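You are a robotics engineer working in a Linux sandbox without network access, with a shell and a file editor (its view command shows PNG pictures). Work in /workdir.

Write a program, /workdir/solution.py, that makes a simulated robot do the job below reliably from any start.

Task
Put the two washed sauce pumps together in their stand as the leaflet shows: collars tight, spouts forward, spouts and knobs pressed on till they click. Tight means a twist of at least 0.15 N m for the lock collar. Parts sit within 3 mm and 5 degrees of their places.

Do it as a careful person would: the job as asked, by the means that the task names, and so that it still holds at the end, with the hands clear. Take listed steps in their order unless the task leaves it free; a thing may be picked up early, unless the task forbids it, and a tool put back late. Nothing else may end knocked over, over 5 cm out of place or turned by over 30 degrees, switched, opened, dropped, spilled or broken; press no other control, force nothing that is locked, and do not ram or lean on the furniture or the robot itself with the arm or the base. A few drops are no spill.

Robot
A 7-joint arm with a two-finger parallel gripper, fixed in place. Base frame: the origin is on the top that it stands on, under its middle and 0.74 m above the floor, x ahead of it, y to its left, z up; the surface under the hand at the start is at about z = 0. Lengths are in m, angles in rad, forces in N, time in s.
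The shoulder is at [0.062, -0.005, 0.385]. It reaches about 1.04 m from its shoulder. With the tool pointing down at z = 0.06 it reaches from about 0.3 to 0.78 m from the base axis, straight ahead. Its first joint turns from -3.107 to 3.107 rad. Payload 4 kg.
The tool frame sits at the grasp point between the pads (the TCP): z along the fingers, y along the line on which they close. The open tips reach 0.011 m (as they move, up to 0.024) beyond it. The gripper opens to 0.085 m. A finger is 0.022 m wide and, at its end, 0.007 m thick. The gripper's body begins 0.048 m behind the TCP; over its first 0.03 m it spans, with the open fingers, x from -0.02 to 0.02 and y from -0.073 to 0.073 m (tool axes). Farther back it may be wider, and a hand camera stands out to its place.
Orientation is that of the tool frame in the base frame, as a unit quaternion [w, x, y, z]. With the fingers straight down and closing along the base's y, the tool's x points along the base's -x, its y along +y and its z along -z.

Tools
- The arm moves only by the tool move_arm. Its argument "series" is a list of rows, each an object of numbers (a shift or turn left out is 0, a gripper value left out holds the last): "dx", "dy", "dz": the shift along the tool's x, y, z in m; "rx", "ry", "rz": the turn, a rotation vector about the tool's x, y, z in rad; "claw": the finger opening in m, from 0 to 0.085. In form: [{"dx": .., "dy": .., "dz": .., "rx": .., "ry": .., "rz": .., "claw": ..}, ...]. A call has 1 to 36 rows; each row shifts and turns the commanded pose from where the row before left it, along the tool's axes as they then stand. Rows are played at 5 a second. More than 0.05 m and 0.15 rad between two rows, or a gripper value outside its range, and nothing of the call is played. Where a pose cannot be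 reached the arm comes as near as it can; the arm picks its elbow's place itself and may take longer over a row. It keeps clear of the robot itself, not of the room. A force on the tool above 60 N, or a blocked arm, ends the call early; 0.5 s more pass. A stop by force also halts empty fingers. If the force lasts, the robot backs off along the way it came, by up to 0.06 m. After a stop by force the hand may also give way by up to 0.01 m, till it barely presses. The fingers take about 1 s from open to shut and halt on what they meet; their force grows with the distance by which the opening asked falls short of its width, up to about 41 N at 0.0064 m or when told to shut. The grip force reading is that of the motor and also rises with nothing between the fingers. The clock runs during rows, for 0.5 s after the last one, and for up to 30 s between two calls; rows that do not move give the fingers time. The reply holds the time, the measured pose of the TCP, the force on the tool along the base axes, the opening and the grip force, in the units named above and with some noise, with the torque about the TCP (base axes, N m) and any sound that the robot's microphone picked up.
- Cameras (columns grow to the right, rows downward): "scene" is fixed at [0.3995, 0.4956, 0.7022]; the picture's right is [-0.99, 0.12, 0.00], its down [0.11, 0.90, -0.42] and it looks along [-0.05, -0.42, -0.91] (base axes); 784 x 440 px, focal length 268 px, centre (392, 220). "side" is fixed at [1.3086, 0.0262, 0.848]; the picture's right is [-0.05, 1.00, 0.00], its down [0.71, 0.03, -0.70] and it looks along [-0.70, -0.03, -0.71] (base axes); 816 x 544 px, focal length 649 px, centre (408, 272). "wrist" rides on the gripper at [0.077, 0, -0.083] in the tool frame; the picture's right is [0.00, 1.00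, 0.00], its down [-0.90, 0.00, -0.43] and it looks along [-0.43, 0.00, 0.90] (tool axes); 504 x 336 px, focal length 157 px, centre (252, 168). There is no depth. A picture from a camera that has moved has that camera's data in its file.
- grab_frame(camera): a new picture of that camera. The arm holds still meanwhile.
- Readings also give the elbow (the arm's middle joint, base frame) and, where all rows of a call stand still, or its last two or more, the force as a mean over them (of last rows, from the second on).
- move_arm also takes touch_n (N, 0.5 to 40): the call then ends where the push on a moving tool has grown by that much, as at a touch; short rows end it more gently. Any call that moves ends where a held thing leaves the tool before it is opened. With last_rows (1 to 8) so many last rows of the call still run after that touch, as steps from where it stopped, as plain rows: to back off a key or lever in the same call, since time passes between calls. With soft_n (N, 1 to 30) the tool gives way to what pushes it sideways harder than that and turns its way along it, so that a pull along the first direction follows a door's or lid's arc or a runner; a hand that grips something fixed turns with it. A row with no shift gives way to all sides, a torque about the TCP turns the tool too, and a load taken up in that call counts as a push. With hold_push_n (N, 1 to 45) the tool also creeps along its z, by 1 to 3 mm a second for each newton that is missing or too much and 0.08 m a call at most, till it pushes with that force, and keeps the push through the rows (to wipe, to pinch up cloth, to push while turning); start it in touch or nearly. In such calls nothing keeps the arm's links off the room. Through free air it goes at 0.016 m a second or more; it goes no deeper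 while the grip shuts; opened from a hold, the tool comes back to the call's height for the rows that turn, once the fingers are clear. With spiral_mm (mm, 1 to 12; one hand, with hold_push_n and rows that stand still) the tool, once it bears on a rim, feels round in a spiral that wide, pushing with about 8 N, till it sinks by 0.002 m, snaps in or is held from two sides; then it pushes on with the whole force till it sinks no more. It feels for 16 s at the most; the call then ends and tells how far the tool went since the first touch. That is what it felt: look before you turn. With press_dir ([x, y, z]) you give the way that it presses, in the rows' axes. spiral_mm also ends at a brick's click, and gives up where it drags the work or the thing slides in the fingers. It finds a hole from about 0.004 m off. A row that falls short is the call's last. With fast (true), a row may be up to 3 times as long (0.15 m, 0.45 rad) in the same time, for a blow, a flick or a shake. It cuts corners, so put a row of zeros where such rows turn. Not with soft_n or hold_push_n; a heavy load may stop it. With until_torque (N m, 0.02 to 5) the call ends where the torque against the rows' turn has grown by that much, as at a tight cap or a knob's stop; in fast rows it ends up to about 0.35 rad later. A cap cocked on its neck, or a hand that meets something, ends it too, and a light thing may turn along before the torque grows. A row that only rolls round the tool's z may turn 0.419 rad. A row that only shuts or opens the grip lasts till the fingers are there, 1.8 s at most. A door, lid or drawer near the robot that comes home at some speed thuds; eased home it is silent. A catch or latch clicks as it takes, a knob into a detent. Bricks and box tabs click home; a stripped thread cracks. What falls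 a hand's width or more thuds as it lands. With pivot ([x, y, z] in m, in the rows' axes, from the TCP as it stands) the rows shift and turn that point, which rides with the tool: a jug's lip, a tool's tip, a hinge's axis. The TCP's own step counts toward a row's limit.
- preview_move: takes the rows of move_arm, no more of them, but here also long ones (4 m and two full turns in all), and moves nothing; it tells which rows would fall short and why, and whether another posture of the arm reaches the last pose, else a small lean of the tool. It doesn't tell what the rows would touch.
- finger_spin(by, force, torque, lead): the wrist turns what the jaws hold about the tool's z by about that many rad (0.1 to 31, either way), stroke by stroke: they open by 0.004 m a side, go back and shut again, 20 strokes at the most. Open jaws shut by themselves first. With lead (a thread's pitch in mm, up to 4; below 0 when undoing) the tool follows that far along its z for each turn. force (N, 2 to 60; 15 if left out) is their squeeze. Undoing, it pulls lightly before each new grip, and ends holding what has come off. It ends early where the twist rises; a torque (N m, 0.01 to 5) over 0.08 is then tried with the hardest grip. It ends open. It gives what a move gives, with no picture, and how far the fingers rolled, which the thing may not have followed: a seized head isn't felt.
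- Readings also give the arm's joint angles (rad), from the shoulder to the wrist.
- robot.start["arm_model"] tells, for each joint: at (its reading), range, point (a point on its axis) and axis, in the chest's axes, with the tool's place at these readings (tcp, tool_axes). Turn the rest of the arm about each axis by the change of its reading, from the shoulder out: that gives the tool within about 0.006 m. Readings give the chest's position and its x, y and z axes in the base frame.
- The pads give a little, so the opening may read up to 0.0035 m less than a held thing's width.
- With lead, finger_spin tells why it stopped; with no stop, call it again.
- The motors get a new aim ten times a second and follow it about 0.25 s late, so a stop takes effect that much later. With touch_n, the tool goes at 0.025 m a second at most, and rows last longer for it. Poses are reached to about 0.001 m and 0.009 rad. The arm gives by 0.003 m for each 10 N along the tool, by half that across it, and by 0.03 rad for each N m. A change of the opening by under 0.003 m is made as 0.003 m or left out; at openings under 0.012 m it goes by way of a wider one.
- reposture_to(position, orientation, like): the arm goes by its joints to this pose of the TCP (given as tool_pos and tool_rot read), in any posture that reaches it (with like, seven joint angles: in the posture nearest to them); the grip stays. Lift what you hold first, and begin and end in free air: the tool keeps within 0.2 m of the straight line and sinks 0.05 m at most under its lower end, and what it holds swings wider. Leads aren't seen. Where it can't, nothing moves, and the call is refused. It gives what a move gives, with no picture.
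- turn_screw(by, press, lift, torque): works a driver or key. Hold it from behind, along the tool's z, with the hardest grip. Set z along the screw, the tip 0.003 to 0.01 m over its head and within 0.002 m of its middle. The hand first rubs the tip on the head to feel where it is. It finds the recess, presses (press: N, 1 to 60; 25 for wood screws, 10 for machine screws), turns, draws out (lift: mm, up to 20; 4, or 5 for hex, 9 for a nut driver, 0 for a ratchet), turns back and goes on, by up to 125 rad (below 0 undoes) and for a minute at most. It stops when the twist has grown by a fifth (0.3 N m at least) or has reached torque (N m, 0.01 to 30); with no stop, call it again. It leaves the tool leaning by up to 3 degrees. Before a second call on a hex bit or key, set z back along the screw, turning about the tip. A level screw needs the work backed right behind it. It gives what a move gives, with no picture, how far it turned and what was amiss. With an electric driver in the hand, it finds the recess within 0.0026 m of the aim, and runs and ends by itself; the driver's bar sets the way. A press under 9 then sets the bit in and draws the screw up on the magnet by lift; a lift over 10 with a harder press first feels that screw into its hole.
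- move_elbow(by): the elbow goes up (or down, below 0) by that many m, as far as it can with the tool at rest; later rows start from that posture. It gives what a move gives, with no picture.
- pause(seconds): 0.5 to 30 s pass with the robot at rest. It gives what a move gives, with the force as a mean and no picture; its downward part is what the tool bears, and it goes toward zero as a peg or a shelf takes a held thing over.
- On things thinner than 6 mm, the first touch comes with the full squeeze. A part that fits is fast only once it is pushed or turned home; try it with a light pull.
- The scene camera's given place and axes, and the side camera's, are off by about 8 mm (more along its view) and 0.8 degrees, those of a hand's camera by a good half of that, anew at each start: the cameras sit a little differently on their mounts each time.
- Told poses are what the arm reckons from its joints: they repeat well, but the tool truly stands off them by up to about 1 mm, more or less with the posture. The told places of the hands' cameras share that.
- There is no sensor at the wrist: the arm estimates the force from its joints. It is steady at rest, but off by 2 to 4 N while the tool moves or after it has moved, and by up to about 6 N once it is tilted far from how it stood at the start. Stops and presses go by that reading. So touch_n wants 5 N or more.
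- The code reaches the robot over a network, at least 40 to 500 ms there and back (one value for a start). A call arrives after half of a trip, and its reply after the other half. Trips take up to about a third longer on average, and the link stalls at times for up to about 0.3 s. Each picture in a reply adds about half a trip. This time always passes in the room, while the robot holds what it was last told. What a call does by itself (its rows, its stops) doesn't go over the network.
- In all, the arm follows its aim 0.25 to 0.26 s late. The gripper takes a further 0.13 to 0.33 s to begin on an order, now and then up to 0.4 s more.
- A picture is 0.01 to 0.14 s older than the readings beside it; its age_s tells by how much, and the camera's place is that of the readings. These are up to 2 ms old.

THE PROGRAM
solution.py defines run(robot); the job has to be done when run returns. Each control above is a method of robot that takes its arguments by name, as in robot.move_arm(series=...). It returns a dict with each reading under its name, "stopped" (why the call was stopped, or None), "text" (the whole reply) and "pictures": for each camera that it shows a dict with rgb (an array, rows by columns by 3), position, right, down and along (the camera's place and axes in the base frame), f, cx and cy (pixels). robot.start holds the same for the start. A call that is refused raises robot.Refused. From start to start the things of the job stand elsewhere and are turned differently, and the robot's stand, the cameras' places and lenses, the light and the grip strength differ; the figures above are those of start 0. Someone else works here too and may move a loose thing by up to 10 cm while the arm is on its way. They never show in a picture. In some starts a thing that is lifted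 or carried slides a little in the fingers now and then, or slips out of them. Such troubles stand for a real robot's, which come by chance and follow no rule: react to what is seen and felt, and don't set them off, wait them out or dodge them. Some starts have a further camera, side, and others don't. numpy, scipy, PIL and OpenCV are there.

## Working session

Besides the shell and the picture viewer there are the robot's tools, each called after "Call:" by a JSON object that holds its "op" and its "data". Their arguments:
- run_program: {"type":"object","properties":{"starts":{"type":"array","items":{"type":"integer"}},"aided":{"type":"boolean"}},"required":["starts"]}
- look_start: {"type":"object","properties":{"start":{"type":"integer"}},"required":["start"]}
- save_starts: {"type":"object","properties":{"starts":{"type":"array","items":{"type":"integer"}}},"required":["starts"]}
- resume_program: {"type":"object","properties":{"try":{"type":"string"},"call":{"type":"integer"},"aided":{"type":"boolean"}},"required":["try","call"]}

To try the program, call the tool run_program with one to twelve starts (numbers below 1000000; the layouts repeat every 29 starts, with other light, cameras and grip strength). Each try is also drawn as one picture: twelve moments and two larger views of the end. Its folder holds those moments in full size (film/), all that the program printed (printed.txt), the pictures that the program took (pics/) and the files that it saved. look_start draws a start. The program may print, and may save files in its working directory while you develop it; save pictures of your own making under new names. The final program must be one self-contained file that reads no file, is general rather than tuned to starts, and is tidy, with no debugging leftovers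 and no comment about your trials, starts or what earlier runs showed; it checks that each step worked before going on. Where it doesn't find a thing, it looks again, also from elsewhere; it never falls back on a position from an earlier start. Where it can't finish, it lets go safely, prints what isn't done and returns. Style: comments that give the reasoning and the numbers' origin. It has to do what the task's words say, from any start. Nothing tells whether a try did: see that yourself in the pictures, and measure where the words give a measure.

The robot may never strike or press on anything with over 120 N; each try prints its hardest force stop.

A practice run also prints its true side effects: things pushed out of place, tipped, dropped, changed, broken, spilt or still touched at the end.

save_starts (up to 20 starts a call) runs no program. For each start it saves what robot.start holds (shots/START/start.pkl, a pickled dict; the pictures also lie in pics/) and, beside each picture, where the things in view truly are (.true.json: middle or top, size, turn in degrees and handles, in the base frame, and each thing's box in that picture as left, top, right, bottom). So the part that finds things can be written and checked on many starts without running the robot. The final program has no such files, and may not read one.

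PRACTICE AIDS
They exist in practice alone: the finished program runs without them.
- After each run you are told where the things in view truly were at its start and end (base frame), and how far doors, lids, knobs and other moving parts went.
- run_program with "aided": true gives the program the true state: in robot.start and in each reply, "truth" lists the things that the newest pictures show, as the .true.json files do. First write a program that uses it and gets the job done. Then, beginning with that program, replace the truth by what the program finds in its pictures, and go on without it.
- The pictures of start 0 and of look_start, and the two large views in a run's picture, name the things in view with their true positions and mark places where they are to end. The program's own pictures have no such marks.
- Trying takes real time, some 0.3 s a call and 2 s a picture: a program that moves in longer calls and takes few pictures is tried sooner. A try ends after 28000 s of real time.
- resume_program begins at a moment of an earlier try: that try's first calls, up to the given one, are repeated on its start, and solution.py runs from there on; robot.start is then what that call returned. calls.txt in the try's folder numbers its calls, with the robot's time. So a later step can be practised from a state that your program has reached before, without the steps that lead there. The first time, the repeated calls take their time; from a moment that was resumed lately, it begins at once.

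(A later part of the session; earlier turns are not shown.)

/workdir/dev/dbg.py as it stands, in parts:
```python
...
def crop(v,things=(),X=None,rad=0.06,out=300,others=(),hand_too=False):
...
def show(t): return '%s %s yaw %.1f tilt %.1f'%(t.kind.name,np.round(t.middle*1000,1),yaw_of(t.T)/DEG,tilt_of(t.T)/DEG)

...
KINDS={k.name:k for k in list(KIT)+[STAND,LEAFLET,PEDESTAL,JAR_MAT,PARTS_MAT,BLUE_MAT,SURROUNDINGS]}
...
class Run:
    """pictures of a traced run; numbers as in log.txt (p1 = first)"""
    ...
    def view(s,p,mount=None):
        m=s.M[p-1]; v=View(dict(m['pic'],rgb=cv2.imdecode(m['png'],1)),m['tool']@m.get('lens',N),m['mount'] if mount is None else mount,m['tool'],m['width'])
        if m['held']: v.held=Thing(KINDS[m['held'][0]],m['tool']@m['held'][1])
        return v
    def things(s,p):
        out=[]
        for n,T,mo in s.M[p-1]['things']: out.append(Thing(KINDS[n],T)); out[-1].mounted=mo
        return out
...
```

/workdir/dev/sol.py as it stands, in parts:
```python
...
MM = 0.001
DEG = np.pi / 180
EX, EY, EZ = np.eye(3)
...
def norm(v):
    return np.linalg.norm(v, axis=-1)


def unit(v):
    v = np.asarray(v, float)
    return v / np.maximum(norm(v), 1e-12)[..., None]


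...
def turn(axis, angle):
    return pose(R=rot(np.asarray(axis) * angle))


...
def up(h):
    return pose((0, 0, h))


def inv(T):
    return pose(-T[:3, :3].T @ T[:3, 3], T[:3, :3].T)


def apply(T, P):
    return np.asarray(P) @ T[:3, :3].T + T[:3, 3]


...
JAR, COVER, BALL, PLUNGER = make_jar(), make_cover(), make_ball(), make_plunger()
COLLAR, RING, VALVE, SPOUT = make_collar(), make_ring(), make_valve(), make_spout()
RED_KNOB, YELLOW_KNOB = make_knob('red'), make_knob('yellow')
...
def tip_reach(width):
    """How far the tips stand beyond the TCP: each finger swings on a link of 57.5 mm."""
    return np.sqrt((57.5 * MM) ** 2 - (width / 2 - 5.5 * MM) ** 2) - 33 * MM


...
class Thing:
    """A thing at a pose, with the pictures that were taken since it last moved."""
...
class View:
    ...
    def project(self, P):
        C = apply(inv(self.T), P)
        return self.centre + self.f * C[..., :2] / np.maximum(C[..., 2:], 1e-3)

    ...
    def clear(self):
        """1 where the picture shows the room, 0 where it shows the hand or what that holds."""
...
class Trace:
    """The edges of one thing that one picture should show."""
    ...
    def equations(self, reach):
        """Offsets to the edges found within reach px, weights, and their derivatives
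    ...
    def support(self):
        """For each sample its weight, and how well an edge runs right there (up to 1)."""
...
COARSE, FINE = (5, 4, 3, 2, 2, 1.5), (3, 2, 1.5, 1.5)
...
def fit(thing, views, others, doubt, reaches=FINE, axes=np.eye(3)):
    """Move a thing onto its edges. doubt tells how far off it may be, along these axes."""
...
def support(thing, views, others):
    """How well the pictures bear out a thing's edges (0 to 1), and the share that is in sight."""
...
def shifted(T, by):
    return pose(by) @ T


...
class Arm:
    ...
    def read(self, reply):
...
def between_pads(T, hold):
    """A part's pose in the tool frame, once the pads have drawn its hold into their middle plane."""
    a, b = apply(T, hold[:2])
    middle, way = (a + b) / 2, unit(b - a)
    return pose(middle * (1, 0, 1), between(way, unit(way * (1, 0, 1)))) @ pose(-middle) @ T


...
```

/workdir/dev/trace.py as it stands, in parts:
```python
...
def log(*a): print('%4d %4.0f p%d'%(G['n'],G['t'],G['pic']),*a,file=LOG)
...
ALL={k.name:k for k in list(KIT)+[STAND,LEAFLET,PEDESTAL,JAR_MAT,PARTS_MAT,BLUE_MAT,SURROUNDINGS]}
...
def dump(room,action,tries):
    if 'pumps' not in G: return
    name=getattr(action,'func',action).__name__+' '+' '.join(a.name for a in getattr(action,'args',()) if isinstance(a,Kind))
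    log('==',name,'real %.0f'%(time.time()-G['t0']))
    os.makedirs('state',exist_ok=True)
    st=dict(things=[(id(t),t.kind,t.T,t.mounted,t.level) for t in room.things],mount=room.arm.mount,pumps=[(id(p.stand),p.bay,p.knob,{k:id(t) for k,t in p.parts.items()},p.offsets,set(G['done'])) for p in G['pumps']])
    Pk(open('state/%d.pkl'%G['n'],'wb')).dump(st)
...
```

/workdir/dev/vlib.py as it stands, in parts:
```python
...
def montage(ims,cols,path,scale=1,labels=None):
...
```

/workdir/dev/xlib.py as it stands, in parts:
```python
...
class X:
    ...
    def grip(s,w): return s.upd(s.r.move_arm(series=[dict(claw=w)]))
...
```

View /tmp/a.png

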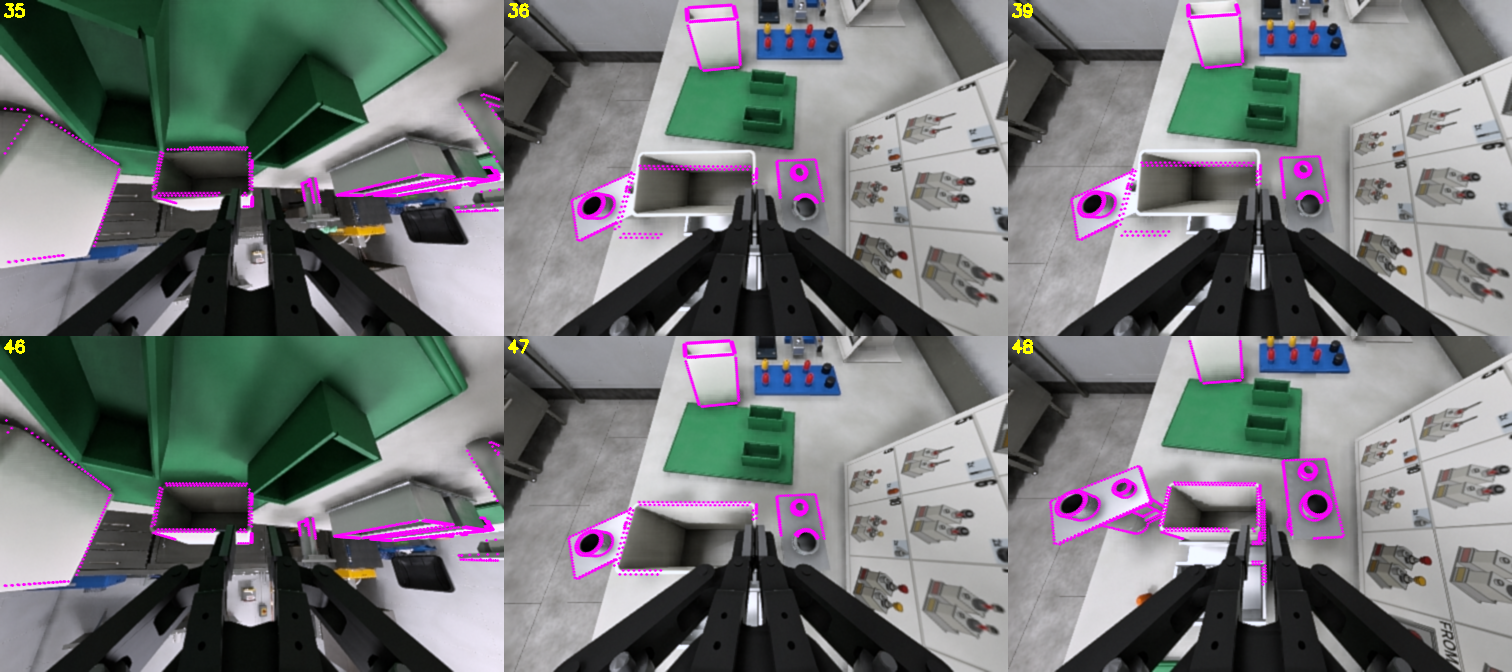

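```bash
cd /workdir && cat > dev/t53.py <<'E'
from dbg import *
r=Run('042_start1008')
v=r.view(36); others=r.things(36); kind=JAR
start=v.held.T; hold=[h for h in JAR.holds if abs(h[2]-0.003)<1e-4][0]
axes=v.tool[:3,:3]; grip=v.tool@up(tip_reach(0.003)-8*MM)
doubt=np.array([1.2*MM,.3*MM,.5*MM,.5*DEG,3*DEG,.5*DEG])
for slide in (0,9):
  for a in range(-36,37,9):
    v.held.T=shifted(grip@turn(EY,a*DEG)@inv(grip)@start,-EZ*slide*MM)
    fit(v.held,[v],others,doubt*(2.5,1,4,1,1.3,1),COARSE,axes)
    print(slide,a,'%.2f'%support(v.held,[v],others)[0],show(v.held))
E
dev/py t53.py; python3 - <<'E'
import glob,re,collections,numpy as np
D=collections.defaultdict(list)
for f in sorted(glob.glob('/workdir/runs/03[5-9]_*/log.txt')+glob.glob('/workdir/runs/04*/log.txt')):
    for l in open(f):
        m=re.search(r'p(\d+)  inhand ([a-z ]+) \[.* s(\S+)$',l)
        if m:
            e=re.search(r'err\[(.*?)\]',l); e=np.linalg.norm([float(x) for x in e[1].split()]) if e else -1
            D[m[2]].append((float(m[3]),round(e,1),f.split('/')[3]+':'+m[1]))
for k,v in sorted(D.items()):
    v.sort(); b=np.array([x[0] for x in v]); print(k,len(v),np.round(np.percentile(b,[0,5,25,50,100]),2),v[:5]); print('    worst',sorted(v,key=lambda x:-x[1])[:4])
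E
```

```text
0 -36 0.07 jar [524.3  20.1 149.1] yaw 45.1 tilt 34.4
0 -27 0.11 jar [528.4  16.2 146.9] yaw 45.1 tilt 27.2
0 -18 0.20 jar [536.9   7.6 143.5] yaw 45.3 tilt 18.7
0 -9 0.19 jar [541.7   3.  142.8] yaw 44.9 tilt 8.5
0 0 0.24 jar [546.6  -1.8 143. ] yaw 44.8 tilt 0.3
0 9 0.23 jar [552.2  -7.3 143. ] yaw 44.6 tilt 9.0
0 18 0.18 jar [558.8 -14.2 143.6] yaw 44.5 tilt 19.1
0 27 0.27 jar [565.5 -20.8 149.7] yaw 44.9 tilt 29.4
0 36 0.25 jar [569.6 -24.9 153.3] yaw 44.4 tilt 36.9
9 -36 0.07 jar [523.8  20.4 140.4] yaw 45.0 tilt 35.4
9 -27 0.11 jar [530.   14.5 138.3] yaw 45.2 tilt 26.3
9 -18 0.10 jar [534.6  10.1 136.5] yaw 45.1 tilt 18.0
9 -9 0.24 jar [542.5   2.1 135.7] yaw 45.3 tilt 9.6
9 0 0.27 jar [548.6  -3.9 134. ] yaw 45.0 tilt 0.8
9 9 0.27 jar [553.9  -9.1 133.8] yaw 44.8 tilt 9.1
9 18 0.28 jar [557.5 -12.8 134.3] yaw 44.4 tilt 14.5
9 27 0.22 jar [564.9 -20.1 139.3] yaw 44.5 tilt 26.4
9 36 0.31 jar [568.2 -23.3 144.2] yaw 45.0 tilt 32.7
ball 108 [0.27 0.34 0.48 0.51 0.57] [(0.27, np.float64(4.1), '039_start204:49'), (0.28, np.float64(1.4), '035_start170:43'), (0.28, np.float64(1.6), '035_start179:55'), (0.29, np.float64(1.5), '035_start179:43'), (0.32, np.float64(1.3), '036_start194:58')]
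    worst [(0.55, np.float64(12.3), '041_start1007:47'), (0.48, np.float64(10.4), '037_start181:49'), (0.43, np.float64(10.1), '035_start172:43'), (0.44, np.float64(9.7), '035_start172:49')]
collar 108 [0.45 0.48 0.56 0.58 0.67] [(0.45, np.float64(1.3), '042_start1009:74'), (0.46, np.float64(0.9), '042_start1009:86'), (0.47, np.float64(0.5), '041_start240:79'), (0.47, np.float64(1.1), '037_start203:77'), (0.48, np.float64(0.7), '037_start203:67')]
    worst [(0.53, np.float64(3.2), '035_start179:73'), (0.58, np.float64(2.0), '041_start1002:97'), (0.62, np.float64(1.8), '038_start195:91'), (0.56, np.float64(1.6), '037_start177:86')]
cover 137 [0.44 0.48 0.53 0.57 0.67] [(0.44, np.float64(4.3), '041_start1001:64'), (0.45, np.float64(1.4), '039_start215:61'), (0.46, np.float64(3.9), '038_start188:60'), (0.46, np.float64(4.9), '041_start1001:63'), (0.47, np.float64(1.5), '038_start188:56')]
    worst [(0.46, np.float64(4.9), '041_start1001:63'), (0.48, np.float64(4.5), '039_start218:37'), (0.44, np.float64(4.3), '041_start1001:64'), (0.62, np.float64(4.2), '041_start1002:56')]
jar 117 [0.22 0.43 0.48 0.58 0.73] [(0.22, np.float64(25.2), '042_start1008:36'), (0.22, np.float64(25.2), '042_start1008:37'), (0.24, np.float64(26.1), '042_start1008:39'), (0.24, np.float64(26.3), '042_start1008:38'), (0.41, np.float64(0.6), '037_start209:29')]
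    worst [(0.24, np.float64(26.3), '042_start1008:38'), (0.24, np.float64(26.1), '042_start1008:39'), (0.22, np.float64(25.2), '042_start1008:36'), (0.22, np.float64(25.2), '042_start1008:37')]
plunger 110 [0.38 0.4  0.45 0.48 0.59] [(0.38, np.float64(1.3), '037_start181:55'), (0.39, np.float64(0.3), '035_start172:55'), (0.39, np.float64(0.3), '037_start176:55'), (0.39, np.float64(1.3), '037_start176:61'), (0.4, np.float64(0.8), '039_start230:55')]
    worst [(0.43, np.float64(5.7), '035_start171:62'), (0.46, np.float64(3.1), '041_start240:59'), (0.45, np.float64(2.9), '041_start1002:91'), (0.42, np.float64(2.5), '037_start181:61')]
red knob 53 [0.43 0.5  0.55 0.57 0.63] [(0.43, np.float64(0.2), '038_start196:96'), (0.47, np.float64(0.8), '035_start170:109'), (0.49, np.float64(0.5), '039_start228:95'), (0.51, np.float64(0.2), '042_start1011:99'), (0.52, np.float64(0.9), '039_start230:99')]
    worst [(0.56, np.float64(1.4), '042_start1010:99'), (0.59, np.float64(1.4), '038_start195:111'), (0.58, np.float64(1.3), '041_start1002:127'), (0.59, np.float64(1.2), '037_start177:118')]
ring 108 [0.43 0.47 0.51 0.55 0.67] [(0.43, np.float64(0.7), '041_start1007:94'), (0.44, np.float64(0.5), '041_start1001:122'), (0.45, np.float64(0.4), '035_start172:85'), (0.46, np.float64(0.7), '036_start194:100'), (0.46, np.float64(1.2), '035_start182:104')]
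    worst [(0.47, np.float64(3.8), '038_start188:122'), (0.57, np.float64(1.9), '041_start1007:100'), (0.5, np.float64(1.6), '038_start193:83'), (0.56, np.float64(1.6), '038_start195:105')]
spout 266 [0.21 0.27 0.36 0.54 0.7 ] [(0.21, np.float64(1.8), '038_start188:159'), (0.23, np.float64(0.4), '038_start195:153'), (0.24, -1, '038_start193:136'), (0.24, -1, '041_start229:161'), (0.24, np.float64(0.7), '039_start198:134')]
    worst [(0.57, np.float64(3.2), '042_start1009:167'), (0.6, np.float64(3.2), '038_start187:19'), (0.41, np.float64(3.1), '036_start191:150'), (0.61, np.float64(2.8), '038_start187:20')]
valve 155 [0.28 0.31 0.42 0.45 0.61] [(0.28, np.float64(0.5), '042_start1009:122'), (0.28, np.float64(0.7), '042_start1015:117'), (0.28, np.float64(0.9), '037_start203:113'), (0.29, np.float64(1.0), '035_start182:128'), (0.29, np.float64(1.2), '042_start1015:107')]
    worst [(0.4, np.float64(7.9), '035_start171:110'), (0.41, np.float64(7.8), '035_start171:111'), (0.61, np.float64(3.0), '036_start200:109'), (0.29, np.float64(2.0), '037_start203:119')]
yellow knob 53 [0.44 0.47 0.49 0.51 0.58] [(0.44, -1, '035_start170:115'), (0.46, -1, '038_start196:102'), (0.46, np.float64(0.9), '035_start171:104'), (0.47, -1, '035_start189:107'), (0.47, -1, '036_start190:114')]
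    worst [(0.46, np.float64(0.9), '035_start171:104'), (0.44, -1, '035_start170:115'), (0.46, -1, '038_start196:102'), (0.47, -1, '035_start189:107')]
```

```bash
cd /workdir && cat > dev/t53.py <<'E'
from dbg import *
r=Run('042_start1008')
v=r.view(36); others=r.things(36); kind=JAR
start=v.held.T
axes=v.tool[:3,:3]; grip=v.tool@up(tip_reach(0.003)-8*MM)
doubt=np.array([3*MM,.3*MM,3*MM,.5*DEG,4*DEG,.5*DEG])
best=[]
for a in range(-36,37,6):
    T=grip@turn(EY,a*DEG)@inv(grip)@start
    v.held.T=shifted(T,np.array([0.564,-0.020,0.137])-apply(T,JAR.middle))
    fit(v.held,[v],others,doubt,COARSE,axes)
    s=support(v.held,[v],others)[0]; best.append((s,v.held.T))
    print(a,'%.2f'%s,show(v.held),np.round(apply(inv(v.held.T),grip[:3,3])*1000,1))
print(np.round(apply(inv(start),grip[:3,3])*1000,1))
E
dev/py t53.py; grep -n "inhand" runs/035_start171/log.txt | sed -n 5,18p | cut -c1-150
```

```text
-36 0.21 jar [562.9 -18.1 136.6] yaw 45.1 tilt 40.4 [-53.2  58.4  82.8]
-30 0.21 jar [563.  -18.3 136.4] yaw 44.9 tilt 30.5 [-53.2  52.8  92.6]
-24 0.22 jar [562.9 -18.3 137.1] yaw 45.1 tilt 29.3 [-53.   51.6  93.1]
-18 0.20 jar [563.7 -19.  136.8] yaw 45.0 tilt 18.2 [-53.   44.1 102.5]
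-12 0.22 jar [564.2 -19.6 137.5] yaw 45.2 tilt 11.9 [-52.9  39.4 106.1]
-6 0.23 jar [564.4 -19.8 138.8] yaw 45.3 tilt 5.1 [-52.8  33.2 109.1]
0 0.34 jar [563.2 -18.7 137.9] yaw 45.5 tilt 0.4 [-52.7  26.4 112.8]
6 0.70 jar [563.8 -19.5 136.8] yaw 45.7 tilt 8.6 [-52.5  18.5 117.2]
12 0.70 jar [564.3 -20.  136.9] yaw 45.6 tilt 9.5 [-52.5  18.2 117.5]
18 0.28 jar [561.1 -16.7 135.5] yaw 44.9 tilt 12.6 [-52.8   9.3 118.7]
24 0.24 jar [563.4 -19.1 135.8] yaw 44.0 tilt 23.3 [-52.9  -0.5 120.2]
30 0.32 jar [567.5 -23.2 139.1] yaw 45.4 tilt 31.2 [-52.6  -1.8 120.2]
36 0.24 jar [565.  -20.6 139. ] yaw 45.4 tilt 35.2 [-52.5  -9.4 118. ]
[-52.5   3.  108.8]
41: 238  365 p38  inhand cover [513.7 30.9 204.9] y45 t1.2 err[0.7 -1.1 -0.1] d [-0.4 -0.0 0.0] [ 0.1 -0.5  0. ] s0.58
51: 273  423 p44  inhand ball [571.4 -44.4 174.5] y60 t0.3 err[1.4 1.6 -5.5] d [-3.5 -0.0 5.3] [-0.  0. -0.] s0.52
62: 305  472 p50  inhand ball [503.5 21.9 176.0] y90 t0.6 err[0.5 2.9 -5.0] d [-3.5 -0.0 5.1] [ 0.  0. -0.] s0.51
72: 340  520 p56  inhand plunger [575.3 -39.5 240.0] y60 t0.6 err[0.3 -0.5 -1.0] d [-0.3 0.0 -0.1] [ 0.  -0.2  0. ] s0.43
82: 373  574 p62  inhand plunger [501.6 25.0 239.8] y90 t0.5 err[-0.4 -3.0 4.8] d [1.4 -0.0 0.1] [-0.  -0.6  0. ] s0.43
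92: 409  629 p68  inhand collar [580.6 -32.0 234.2] y60 t0.3 err[0.6 -1.0 0.2] d [-0.4 0.0 0.3] [0.  0.2 0. ] s0.56
108: 486  814 p78  inhand collar [502.5 39.2 235.0] y90 t0.9 err[0.5 -0.8 0.0] d [-0.9 -0.0 0.3] [ 0.   0.4 -0. ] s0.62
122: 535  962 p86  inhand ring [569.7 -49.6 233.2] y60 t0.3 err[-0.3 -0.6 0.2] d [-0.4 0.0 0.1] [ 0.   0.1 -0. ] s0.56
132: 570 1015 p92  inhand ring [503.3 19.4 233.7] y91 t0.7 err[0.3 -0.6 -0.3] d [-0.4 0.0 0.1] [-0.   0.1 -0. ] s0.58
142: 605 1066 p98  inhand red knob [575.9 -42.0 237.6] y61 t0.0 err[-0.1 -1.0 -0.4] d [0.2 -0.0 0.3] [ 0.  0. -0.] s0.57
154: 655 1136 p104  inhand yellow knob [503.8 30.2 239.3] y91 t0.4 err[-0.2 -0.8 0.3] d [0.0 0.0 0.1] [ 0.  0. -0.] s0.46
166: 708 1217 p110  inhand valve [308.0 379.9 33.0] y-75 t80.0 err[3.0 -6.1 -4.0] d [3.9 -0.0 8.5] [  0.  -10.1  -0. ] s0.40
168: 711 1221 p111  inhand valve [307.4 378.8 41.7] y-76 t89.6 err[2.4 -5.2 -5.3] d [0.7 -0.0 -0.1] [ 0.  -0.1 -0. ] s0.41
174: 740 1269 p115  inhand valve [308.2 379.0 41.3] y-75 t89.8 err[0.2 -0.0 -0.7] d [0.5 0.0 0.1] [-0.  -0.1 -0. ] s0.53
```

```bash
cd /workdir && grep -H "inhand" runs/03[5-9]_*/log.txt runs/04*/log.txt | python3 -c "
import sys,re,numpy as np
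for l in sys.stdin:
    e=re.search(r'err\[(.*?)\]',l); d=re.search(r' d \[(.*?)\]',l)
    e=np.linalg.norm([float(x) for x in e[1].split()]) if e else -1
    d=np.linalg.norm([float(x) for x in d[1].split()])
    if e>3.5 or d>3.5: print(re.sub(r'/log.txt:\s*\d+\s+\d+','',l[5:].strip()).replace('start','').replace('inhand ',''))
" | sed -E 's/ \[[-0-9. ]+\] y[-0-9]+//' | sort -k3,3 | cut -c1-120
```

```text
035_171 p44  ball t0.3 err[1.4 1.6 -5.5] d [-3.5 -0.0 5.3] [-0.  0. -0.] s0.52
035_171 p50  ball t0.6 err[0.5 2.9 -5.0] d [-3.5 -0.0 5.1] [ 0.  0. -0.] s0.51
035_172 p43  ball t0.5 err[2.2 4.4 -8.8] d [-3.6 0.0 7.8] [-0.  0. -0.] s0.43
035_172 p49  ball t0.6 err[-0.4 4.8 -8.4] d [-3.7 0.0 7.7] [ 0.  0. -0.] s0.44
035_173 p57  ball t0.3 err[1.7 3.8 -6.2] d [-3.8 0.0 5.4] [ 0. -0. -0.] s0.54
035_189 p53  ball t0.6 err[-1.1 3.3 -6.0] d [-3.2 -0.0 5.3] [-0.  0. -0.] s0.50
036_175 p43  ball t0.7 err[1.7 3.0 -5.8] d [-4.4 -0.0 5.5] [-0.  0. -0.] s0.53
036_184 p49  ball t1.2 err[-0.3 4.0 -6.2] d [-4.1 -0.0 5.2] [-0.  0. -0.] s0.53
036_190 p62  ball t0.9 err[-0.3 4.5 -6.5] d [-4.5 -0.0 5.6] [-0.  0. -0.] s0.55
036_191 p49  ball t0.3 err[1.8 2.9 -6.0] d [-3.6 -0.0 5.1] [-0.  0. -0.] s0.51
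036_191 p55  ball t0.8 err[-1.1 3.4 -5.3] d [-3.5 0.0 5.0] [ 0. -0. -0.] s0.50
036_194 p64  ball t0.7 err[-0.6 2.3 -4.7] d [-2.2 -0.0 4.3] [ 0.  0. -0.] s0.34
036_200 p43  ball t0.5 err[1.9 3.6 -5.9] d [-3.6 -0.0 5.3] [-0.  0. -0.] s0.53
036_200 p49  ball t0.2 err[-0.1 3.5 -5.7] d [-3.8 0.0 5.1] [ 0. -0. -0.] s0.48
037_176 p43  ball t0.7 err[3.3 0.7 -5.6] d [-3.6 -0.0 5.3] [-0.  0. -0.] s0.51
037_176 p49  ball t0.7 err[4.3 1.2 -5.7] d [-3.7 -0.0 5.3] [ 0.  0. -0.] s0.48
037_177 p62  ball t1.0 err[0.8 3.9 -6.0] d [-4.9 0.0 4.9] [ 0. -0. -0.] s0.51
037_177 p68  ball t0.5 err[-1.0 4.9 -6.3] d [-4.8 -0.0 5.2] [ 0.  0. -0.] s0.54
037_181 p43  ball t1.2 err[-0.2 0.8 -3.9] d [-0.3 0.0 3.9] [-0.  0. -0.] s0.36
037_181 p49  ball t0.5 err[-0.7 4.7 -9.3] d [-4.3 0.0 7.8] [ 0.  0. -0.] s0.48
037_185 p56  ball t1.0 err[1.9 3.9 -6.5] d [-4.0 -0.0 5.7] [ 0.  0. -0.] s0.52
037_203 p43  ball t0.5 err[-1.7 -2.1 -2.7] d [-1.7 -0.0 -0.1] [-0. -0. -0.] s0.54
037_209 p53  ball t0.8 err[2.3 3.7 -6.1] d [-4.2 -0.0 5.5] [ 0.  0. -0.] s0.54
037_209 p59  ball t0.2 err[0.5 4.3 -6.2] d [-4.0 0.0 5.3] [-0. -0. -0.] s0.55
038_176 p43  ball t0.8 err[4.1 0.7 -6.5] d [-3.9 0.0 5.4] [ 0. -0. -0.] s0.49
038_176 p49  ball t0.4 err[3.7 1.3 -6.5] d [-3.7 -0.0 5.2] [-0.  0. -0.] s0.47
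038_183 p53  ball t1.0 err[-0.7 4.4 -6.4] d [-3.9 0.0 5.3] [-0. -0. -0.] s0.54
038_193 p43  ball t0.7 err[1.4 3.6 -5.6] d [-4.0 0.0 4.8] [-0. -0. -0.] s0.54
039_198 p47  ball t0.8 err[2.2 3.5 -5.5] d [-4.1 -0.0 4.5] [ 0.  0. -0.] s0.52
039_198 p53  ball t0.7 err[-0.0 4.1 -6.3] d [-3.8 -0.0 5.2] [-0.  0. -0.] s0.51
039_204 p49  ball t0.5 err[1.7 3.1 -2.0] d [-2.2 -0.0 -0.3] [-0. -0. -0.] s0.27
039_215 p67  ball t0.5 err[1.6 2.9 -5.9] d [-4.2 -0.0 5.1] [ 0.  0. -0.] s0.53
039_215 p73  ball t0.5 err[2.5 4.4 -7.4] d [-4.9 0.0 4.6] [ 0. -0. -0.] s0.53
039_218 p48  ball t0.4 err[2.2 3.8 -5.4] d [-4.3 0.0 5.1] [ 0. -0. -0.] s0.55
039_218 p54  ball t0.4 err[-0.3 4.6 -5.7] d [-4.4 0.0 5.4] [ 0. -0. -0.] s0.54
039_228 p43  ball t0.4 err[-0.4 5.6 -6.2] d [-5.0 -0.0 5.2] [ 0.  0. -0.] s0.57
039_228 p49  ball t0.6 err[0.6 5.2 -5.9] d [-4.9 -0.0 5.3] [ 0.  0. -0.] s0.53
039_230 p43  ball t1.1 err[1.3 1.9 -4.3] d [-2.1 0.0 4.2] [ 0. -0. -0.] s0.41
041_1001 p78  ball t0.4 err[2.8 3.9 -5.7] d [-4.0 0.0 5.0] [-0. -0. -0.] s0.51
041_1001 p84  ball t0.2 err[0.4 4.6 -6.2] d [-3.9 -0.0 5.6] [-0.  0. -0.] s0.55
041_1002 p66  ball t0.8 err[-0.0 2.3 -6.5] d [-3.8 0.0 5.5] [ 0. -0. -0.] s0.41
041_1007 p47  ball t0.4 err[4.0 6.0 -10.0] d [-6.2 0.0 9.5] [ 0. -0. -0.] s0.55
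041_1007 p53  ball t0.4 err[-0.0 4.4 -6.1] d [-4.2 -0.0 5.5] [-0.  0. -0.] s0.54
041_229 p59  ball t0.4 err[-0.3 4.8 -8.0] d [-3.0 0.0 7.6] [-0.  0. -0.] s0.41
042_1008 p71  ball t0.9 err[2.3 3.8 -6.1] d [-3.7 0.0 5.2] [-0. -0. -0.] s0.52
042_1009 p56  ball t0.4 err[1.4 5.1 -6.2] d [-3.9 -0.0 5.8] [ 0.  0. -0.] s0.55
042_1010 p47  ball t1.0 err[1.2 3.4 -5.2] d [-2.9 -0.0 3.0] [-0. -0. -0.] s0.37
042_1010 p53  ball t0.6 err[-0.0 2.0 -4.1] d [-2.1 -0.0 3.4] [ 0. -0. -0.] s0.40
042_1011 p43  ball t0.7 err[-0.5 3.7 -5.9] d [-3.8 0.0 4.9] [-0. -0. -0.] s0.54
042_1011 p49  ball t0.8 err[-0.5 3.5 -5.9] d [-4.0 -0.0 5.0] [ 0.  0. -0.] s0.57
042_1012 p44  ball t1.0 err[2.2 3.9 -5.6] d [-4.3 0.0 5.8] [-0. -0. -0.] s0.54
042_1012 p50  ball t1.0 err[-0.2 5.4 -5.5] d [-4.3 -0.0 5.3] [-0.  0. -0.] s0.53
042_1016 p43  ball t0.5 err[1.7 4.5 -7.1] d [-5.4 0.0 5.1] [-0. -0. -0.] s0.55
035_171 p32  cover t0.6 err[-0.1 -1.6 0.5] d [-0.5 0.0 4.5] [-0.  -0.2 -0. ] s0.55
035_179 p31  cover t0.8 err[1.6 1.5 3.0] d [0.0 -0.1 1.0] [ 0.1 -0.1  0. ] s0.49
037_203 p31  cover t2.3 err[-0.6 1.2 2.1] d [3.1 -0.0 4.9] [ 0.   1.6 -0. ] s0.54
038_188 p60  cover t0.2 err[-0.3 3.1 -2.4] d [2.1 -0.0 1.5] [3.2 0.4 0.8] s0.46
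038_188 p61  cover t2.6 err[-0.7 3.2 -1.9] d [-0.8 -0.0 0.1] [ 0.7 -2.2  0.2] s0.52
039_215 p44  cover t0.7 err[0.1 -0.4 0.1] d [-0.1 0.1 4.0] [-0.2 -0.5  0. ] s0.53
039_218 p37  cover t79.6 err[1.3 1.9 3.9] d [0.0 -0.0 0.0] [0.4 1.3 0.1] s0.48
041_1001 p63  cover t79.4 err[1.0 1.4 4.6] d [0.7 0.2 0.3] [-2.5  1.3 -0.6] s0.46
041_1001 p64  cover t81.0 err[1.3 1.4 3.8] d [0.1 0.0 0.2] [-0.3  0.1 -0.1] s0.44
041_1002 p55  cover t2.2 err[-1.8 -1.8 3.1] d [2.1 0.1 0.3] [-0.6  1.9  0.2] s0.63
041_1002 p56  cover t0.3 err[-2.5 -1.0 3.2] d [0.1 -0.0 0.1] [ 0.1  0.1 -0. ] s0.62
041_1007 p31  cover t1.1 err[1.5 -0.1 -0.4] d [0.2 0.0 5.2] [-0.1 -0.2  0. ] s0.58
042_1009 p44  cover t1.7 err[-0.2 -0.0 0.4] d [-0.6 0.0 4.1] [-0.1 -1.  -0. ] s0.57
042_1010 p41  cover t1.3 err[-0.2 -0.2 -0.7] d [-2.2 0.0 6.9] [-0.  -1.1 -0. ] s0.59
042_1015 p31  cover t1.3 err[-0.0 0.8 0.1] d [0.7 -0.0 3.9] [ 0.1 -0.4 -0. ] s0.61
035_170 p25  jar t0.3 err[-0.2 0.3 -0.2] d [-1.7 0.0 5.8] [ 0.  -0.3 -0.1] s0.68
038_188 p43  jar t3.1 err[-0.9 0.3 0.6] d [-3.1 0.0 1.8] [-0.  -3.2  0. ] s0.63
041_232 p20  jar t3.2 err[-0.3 -0.8 0.0] d [-2.8 -0.0 5.9] [ 0.  -3.1 -0. ] s0.49
042_1008 p36  jar t0.8 err[-17.1 17.6 5.7] d [0.6 0.0 -0.4] [-0.1  1.   0.1] s0.22
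042_1008 p37  jar t1.8 err[-17.4 17.1 6.3] d [2.0 -0.0 -0.6] [ 0.   1.7 -0. ] s0.22
042_1008 p38  jar t2.4 err[-18.1 18.2 5.9] d [1.2 -0.0 0.0] [ 0.3 -2.7 -0.3] s0.24
042_1008 p39  jar t0.3 err[-17.5 18.5 5.7] d [0.8 0.0 -0.3] [-0.   0.8  0. ] s0.24
042_1012 p25  jar t3.0 err[3.2 2.5 -1.5] d [3.1 0.0 2.2] [ 0.1  3.3 -0.4] s0.61
035_171 p62  plunger t0.5 err[-0.4 -3.0 4.8] d [1.4 -0.0 0.1] [-0.  -0.6  0. ] s0.43
038_188 p122  ring t0.4 err[2.5 0.8 -2.7] d [-2.1 -0.0 -0.3] [ 0.  0. -0.] s0.47
038_195 p170  spout t0.3 d [0.6 0.1 8.2] [0.  1.2 0.2] s0.33
041_1007 p163  spout t0.1 d [-3.3 -0.1 7.7] [-0.   0.7 -0.2] s0.33
035_171 p110  valve t80.0 err[3.0 -6.1 -4.0] d [3.9 -0.0 8.5] [  0.  -10.1  -0. ] s0.40
035_171 p111  valve t89.6 err[2.4 -5.2 -5.3] d [0.7 -0.0 -0.1] [ 0.  -0.1 -0. ] s0.41
```

```bash
cd /workdir && cat > dev/t54.py <<'E'
# collect first in-hand pictures
from dbg import *
import re
NAMES={'sauce jar':JAR,'pump cover':COVER,'valve ball':BALL,'pump plunger':PLUNGER,'lock collar':COLLAR,'portion ring':RING,'outlet valve':VALVE,'sauce spout':SPOUT,'ketchup knob':RED_KNOB,'mustard knob':YELLOW_KNOB}
out=[]
for d in sorted(glob.glob('/workdir/runs/03[5-9]_*')+glob.glob('/workdir/runs/04[12]_*')):
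    name=d.split('/')[-1]
    try: r=Run(name)
    except Exception as e: print(name,e); continue
    for l in open(d+'/log.txt'):
        m=re.search(r'p(\d+)  inhand',l)
        if not m: continue
        p=int(m[1]); M=r.M[p-1]
        if r.M[p-2]['held'] or not M['held']: continue
        kind=KINDS[M['held'][0]]; c=apply(M['tool']@M['held'][1],kind.middle)
        t=[np.array(x['centre']) for x in M['truth'] or [] if NAMES.get(x['name']) is kind]
        t=min(t,key=lambda x:norm(x-c)) if t else None
        if t is not None and norm(t-c)>0.04: t=None
        M=dict(M,truth=None)
        out.append(dict(name=name,p=p,M=M,origin=r.M[p-2]['tool'],true=t))
pickle.dump(out,open('inhand.pkl','wb')); print(len(out))
E
dev/py t54.py; cat > dev/t55.py <<'E'
from dbg import *
D=pickle.load(open('inhand.pkl','rb'))
def load(d):
    r=Run.__new__(Run); r.M=[d['M']]; return r.view(1),r.things(1)
if __name__=='__main__':
    res=[];ims=[]
    for d in D:
        if d['M']['held'][0]!='ball': continue
        v,o=load(d)
        fit(v.held,[v],o,np.array([1.2*MM,.3*MM,.01*MM,.01,.01,.01]),COARSE,v.tool[:3,:3])
        tr=Trace(v.held,v,o); off,w,_,_=tr.equations(2)
        c=v.project(v.held.middle); s=np.sign(np.sum((tr.pixels-c)*tr.normals,1))
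        dist=apply(inv(v.T),v.held.middle)[2]
        res.append((w@(off*s))/w.sum()*dist/v.f*1000)
        if len(ims)<8 and len(res)%9==0: ims.append(crop(v,[v.held],v.held.middle,0.02,300,o))
    print(np.round(np.percentile(res,[0,10,50,90,100]),2)); montage(ims,4,'/tmp/a.png')
E
dev/py t55.py
```

```text
1158
[-1.34 -1.05 -0.6  -0.14  0.12]
```

View /tmp/a.png

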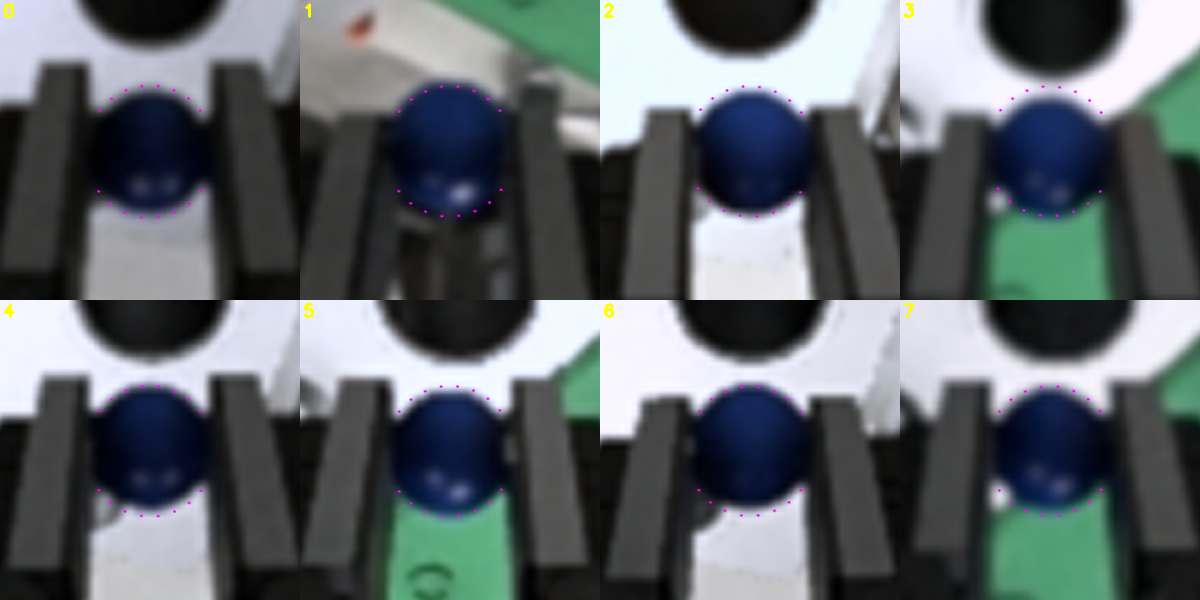

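```bash
cd /workdir && cat > dev/t56.py <<'E'
from t55 import *
import sys,time,types
old=measure_in_hand
def new(room, view):
    kind, others = room.held.kind, room.others()
    big = kind.radius > 35 * MM
    swing = (3 if big else 0.5) * DEG
    start, grip = view.held.T, view.tool @ up(tip_reach(room.hold[2]) - 8 * MM)
    downs = [unit(-T[2, :3] * (1, 0, 1)) for T in (view.tool, room.origin)]
    if downs[0] @ downs[1] > 0.9: downs = downs[:1]
    slides = [(EZ, 0)] + [(down, length * MM) for down in downs for length in (4, 9, 15)[:2 + big]]
    fits = []
    for (down, slide), angle in itertools.product(slides, (0, 9 * DEG, -9 * DEG)):
        axes = view.tool[:3, :3] @ np.array([np.cross(EY, down), EY, down]).T
        doubt = np.array([(2.5 if big else SM) * MM if slide else 1.2 * MM, 0.3 * MM, (2 if slide else 0.5) * MM,
                          0.5 * DEG, 4 * DEG if angle else swing, 0.5 * DEG])
        if room.hold[3] is None and kind.turns:
            doubt[3:] = np.maximum(doubt[3:], 5 * DEG * np.abs(start[:3, 2] @ axes))
        view.held.T = shifted(grip @ turn(EY, angle) @ inv(grip) @ start, axes[:, 2] * slide)
        fit(view.held, [view], others, doubt, COARSE, axes)
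        fits.append((support(view.held, [view], others)[0] - 0.05 * bool(slide) - 0.1 * bool(angle), view.held.T))
    room.in_hand = between_pads(inv(view.tool) @ max(fits, key=lambda fit: fit[0])[1], room.hold)
    view.held.T = room.held.T = view.tool @ room.in_hand
SM=0.4
def one(d,f):
    v,o=load(d); kind=v.held.kind
    hold=min(kind.holds,key=lambda h:abs(h[2]-v.width-0.0005))
    room=types.SimpleNamespace(held=Thing(kind,v.held.T),hold=hold,origin=d['origin'],in_hand=d['M']['held'][1],others=lambda:o)
    c0=room.held.middle; f(room,v)
    return room.held.middle,support(v.held,[v],o)[0],c0
if __name__=='__main__':
    k=int(sys.argv[2]); f=globals()[sys.argv[1]]
    pickle.dump({i:one(d,f) for i,d in enumerate(D) if i%2==k},open(f'/tmp/ih_{sys.argv[1]}_{k}.pkl','wb'))
E
cat > dev/t57.py <<'E'
from t55 import *
import sys,collections
R={n:{i:x for k in (0,1) for i,x in pickle.load(open(f'/tmp/ih_{n}_{k}.pkl','rb')).items()} for n in sys.argv[1:]}
a,b=sys.argv[1:3]
E=collections.defaultdict(list)
for i,d in enumerate(D):
    k=d['M']['held'][0]
    if d['true'] is not None: E[k].append([norm(R[n][i][0]-d['true'])*1000 for n in (a,b)]+[norm(R[a][i][2]-d['true'])*1000])
    if norm(R[a][i][0]-R[b][i][0])>2*MM and (k!='ball' or norm(R[b][i][0]-d['true'])>3*MM): print(d['name'],d['p'],k,*['%s s%.2f'%(np.round((R[n][i][0]-(d['true'] if d['true'] is not None else R[n][i][2]))*1000,1),R[n][i][1]) for n in (a,b)],'' if d['true'] is not None else 'no truth')
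for k,e in E.items():
    e=np.array(e); print('%-9s'%k,len(e),*[np.round(np.percentile(e[:,j],[50,90,99,100]),1) for j in range(3)])
E
cd dev; time (for f in old new; do ./py t56.py $f 0 & ./py t56.py $f 1; wait; done); ./py t57.py old new
```

```text
035_start172 43 ball [ 2.2  4.4 -8.8] s0.43 [ 0.5  1.4 -4.4] s0.39 
036_start200 109 valve [ 0.5 -2.5 -1.5] s0.61 [-0.1 -0.3  0.6] s0.56 
038_start188 60 cover [ 0.7  2.6 -2.7] s0.43 [ 0.7  0.4 -0.1] s0.61 
038_start195 47 cover [ 2.6  1.4 -3.6] s0.66 [0.4 0.8 0.7] s0.63 
038_start195 170 spout [ 0.4  0.3 -8.2] s0.33 [  0.1   0.1 -13.4] s0.36 no truth
041_start1002 66 ball [-0.   2.3 -6.5] s0.41 [-2.4 -1.9 -1.2] s0.32 
041_start229 59 ball [-0.3  4.8 -8. ] s0.41 [-0.3  2.  -4.8] s0.37 
042_start1008 36 jar [-17.1  17.6   5.7] s0.22 [-5.   5.5  3.6] s0.60 
042_start1010 41 cover [-0.2 -0.2 -0.7] s0.59 [ 0.7  0.7 -2.4] s0.59 
jar       110 [  0.9   1.6 104.9 105.2] [  0.9   1.6 104.9 105.2] [ 0.9  1.6  5.6 25.2]
cover     131 [0.9 1.9 4.6 4.9] [0.9 1.7 4.2 4.9] [1.  2.8 6.  7.5]
ball      108 [ 3.   7.9 10.4 12.3] [1.3 2.4 4.6 5.2] [1.1 1.8 3.4 6.2]
plunger   110 [1.1 2.  3.1 5.6] [1.1 2.  3.1 5.6] [1.2 2.1 2.9 5.2]
collar    108 [0.8 1.4 1.9 3.2] [0.8 1.4 1.9 3.2] [0.7 1.3 1.9 3.9]
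ring      107 [0.7 1.3 1.9 3.8] [0.7 1.3 1.9 3.8] [0.7 1.2 1.8 3. ]
red knob  53 [0.7 1.1 1.4 1.4] [0.7 1.1 1.4 1.4] [0.7 1.2 1.5 1.5]
valve     153 [0.8 1.4 2.5 7.9] [0.8 1.4 1.9 9. ] [0.7 1.1 1.9 9.8]
spout     117 [1.3 2.  3.1 3.2] [1.3 2.  3.1 3.2] [1.3 2.  3.7 3.9]
yellow knob 1 [0.9 0.9 0.9 0.9] [0.9 0.9 0.9 0.9] [1. 1. 1. 1.]
real	2m37.019s
user	5m1.725s
sys	0m5.003s
```

```bash
cd /workdir && python3 - <<'E'
s=open('dev/t56.py').read()
s=s.replace("""        fits.append((support(view.held, [view], others)[0] - 0.05 * bool(slide) - 0.1 * bool(angle), view.held.T))
""","""        fits.append((support(view.held, [view], others)[0] - 0.05 * bool(slide) - 0.1 * bool(angle), view.held.T))
        ALL.append((slide, angle, support(view.held, [view], others)[0], apply(view.tool @ between_pads(inv(view.tool) @ view.held.T, room.hold), kind.middle)))
""").replace("SM=0.4","SM=0.4; ALL=[]")
s=s.replace("hold=min(kind.holds,key=lambda h:abs(h[2]-v.width-0.0005))","hold=min(kind.holds,key=lambda h:abs(h[2]-v.width-0.0005)+abs(apply(d['M']['held'][1],(h[0]+h[1])/2)[1])+0.02*norm(apply(d['M']['held'][1],(h[0]+h[1])/2)))")
s=s.replace("c0=room.held.middle; f(room,v)","c0=room.held.middle; ALL.clear(); f(room,v)").replace("others)[0],c0","").replace("support(v.held,[v],o)[0],c0","support(v.held,[v],o)[0],c0,list(ALL)")
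open('dev/t56.py','w').write(s)
E
cd dev; ./py t56.py new 0 & ./py t56.py new 1; wait; cat > t58.py <<'E'
from t55 import *
R={i:x for k in (0,1) for i,x in pickle.load(open(f'/tmp/ih_new_{k}.pkl','rb')).items()}
for i,d in enumerate(D):
    A=R[i][3]; c0=R[i][2]; best=max(A,key=lambda a:a[2]-0.03*bool(a[0])-0.08*bool(a[1]))
    t=d['true']
    e=lambda c: -1 if t is None else norm(c-t)*1000
    if (best is not A[0] and norm(best[3]-A[0][3])>1.5*MM) or e(A[0][3])>3.5:
        print('%-14s %3d %-8s'%(d['name'],d['p'],d['M']['held'][0]),'none s%.2f e%.1f | best(%2.0f,%2.0f) s%.2f e%.1f moved %.1f'%(A[0][2],e(A[0][3]),best[0]*1000,best[1]/DEG,best[2],e(best[3]),norm(best[3]-c0)*1000),'prior e%.1f'%e(c0))
E
./py t58.py | sort -k3,3
```

```text
035_start172    43 ball     none s0.32 e3.0 | best( 4, 0) s0.39 e4.6 moved 3.3 prior e1.7
035_start172    49 ball     none s0.32 e2.4 | best( 4, 0) s0.36 e3.9 moved 3.1 prior e1.4
035_start182    63 ball     none s0.50 e1.8 | best( 9, 0) s0.55 e11.1 moved 10.3 prior e1.4
037_start176    43 ball     none s0.35 e1.3 | best( 0,-9) s0.44 e1.3 moved 1.2 prior e0.4
037_start181    43 ball     none s0.28 e1.6 | best( 4, 0) s0.34 e3.6 moved 3.6 prior e0.6
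037_start181    49 ball     none s0.35 e1.9 | best( 0,-9) s0.47 e2.5 moved 0.9 prior e1.6
037_start203    43 ball     none s0.56 e3.8 | best( 0, 0) s0.56 e3.8 moved 1.7 prior e3.4
039_start204    49 ball     none s0.27 e4.0 | best( 0, 0) s0.27 e4.0 moved 2.2 prior e6.2
039_start215    67 ball     none s0.33 e1.8 | best( 0,-9) s0.49 e0.3 moved 0.9 prior e1.1
041_start229    59 ball     none s0.27 e2.8 | best( 9, 0) s0.37 e5.2 moved 4.4 prior e1.8
035_start171    38 cover    none s0.62 e1.4 | best( 9, 0) s0.66 e4.1 moved 3.8 prior e1.4
035_start179    31 cover    none s0.47 e4.5 | best( 4, 0) s0.54 e1.9 moved 4.1 prior e4.6
036_start191    43 cover    none s0.57 e1.6 | best( 4, 0) s0.62 e2.0 moved 2.4 prior e1.1
037_start203    31 cover    none s0.23 e7.6 | best( 4, 0) s0.61 e1.6 moved 6.4 prior e7.5
038_start188    60 cover    none s0.37 e3.5 | best( 4, 0) s0.61 e0.8 moved 3.7 prior e4.0
038_start195    47 cover    none s0.62 e1.2 | best( 9, 0) s0.65 e6.1 moved 6.3 prior e1.8
039_start215    44 cover    none s0.43 e4.0 | best( 4, 0) s0.56 e0.6 moved 4.4 prior e4.1
039_start218    37 cover    none s0.46 e4.3 | best( 0, 0) s0.46 e4.3 moved 0.8 prior e4.5
041_start1001   63 cover    none s0.45 e4.9 | best( 9, 0) s0.48 e1.7 moved 6.6 prior e4.9
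041_start1002   55 cover    none s0.63 e4.0 | best( 0, 0) s0.63 e4.0 moved 2.1 prior e3.4
041_start1007   31 cover    none s0.47 e4.5 | best( 9, 0) s0.58 e1.6 moved 5.1 prior e5.0
042_start1009   44 cover    none s0.44 e3.9 | best( 4, 0) s0.58 e0.5 moved 4.2 prior e4.6
042_start1010   41 cover    none s0.47 e6.2 | best( 9, 0) s0.59 e2.6 moved 9.0 prior e6.5
042_start1015   31 cover    none s0.42 e3.1 | best( 4, 0) s0.61 e0.8 moved 4.0 prior e4.2
035_start170    25 jar      none s0.49 e5.7 | best( 9, 0) s0.69 e0.5 moved 6.1 prior e5.8
036_start194    35 jar      none s0.55 e1.6 | best(15, 0) s0.60 e4.4 moved 4.8 prior e1.8
036_start200    25 jar      none s0.62 e0.7 | best( 9, 0) s0.66 e2.7 moved 3.2 prior e1.2
037_start177    40 jar      none s0.54 e1.5 | best( 9, 0) s0.58 e3.0 moved 3.9 prior e1.7
038_start187    24 jar      none s0.57 e1.1 | best( 9, 0) s0.60 e2.4 moved 2.5 prior e1.1
039_start204    25 jar      none s0.61 e1.5 | best( 9, 0) s0.65 e4.5 moved 3.4 prior e1.2
042_start1008   36 jar      none s0.23 e25.2 | best(15, 0) s0.61 e8.2 moved 17.4 prior e25.2
042_start1012   25 jar      none s0.52 e1.2 | best( 4, 0) s0.61 e4.3 moved 3.8 prior e0.7
035_start171    62 plunger  none s0.43 e5.6 | best( 0, 0) s0.43 e5.6 moved 1.4 prior e5.2
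038_start188   122 ring     none s0.47 e3.8 | best( 0, 0) s0.47 e3.8 moved 2.1 prior e3.0
041_start1007  100 ring     none s0.43 e2.1 | best( 0, 9) s0.58 e1.9 moved 1.9 prior e0.1
036_start173   144 spout    none s0.46 e1.7 | best( 9, 0) s0.49 e8.0 moved 7.4 prior e2.0
037_start185   174 spout    none s0.52 e-1.0 | best( 4, 0) s0.55 e-1.0 moved 3.6 prior e-1.0
038_start195   170 spout    none s0.31 e-1.0 | best(15, 0) s0.39 e-1.0 moved 13.4 prior e-1.0
039_start215   153 spout    none s0.59 e0.7 | best( 4, 0) s0.62 e2.0 moved 2.5 prior e0.7
039_start230   133 spout    none s0.55 e-1.0 | best( 9, 0) s0.59 e-1.0 moved 6.0 prior e-1.0
041_start1002  187 spout    none s0.43 e-1.0 | best( 4, 0) s0.53 e-1.0 moved 1.8 prior e-1.0
041_start1007  157 spout    none s0.62 e-1.0 | best( 4, 0) s0.65 e-1.0 moved 1.8 prior e-1.0
041_start1007  163 spout    none s0.35 e-1.0 | best( 9, 0) s0.40 e-1.0 moved 7.8 prior e-1.0
042_start1011  135 spout    none s0.32 e-1.0 | best( 9, 0) s0.35 e-1.0 moved 7.4 prior e-1.0
035_start171   110 valve    none s0.21 e10.3 | best( 9, 0) s0.29 e9.0 moved 8.6 prior e9.8
```

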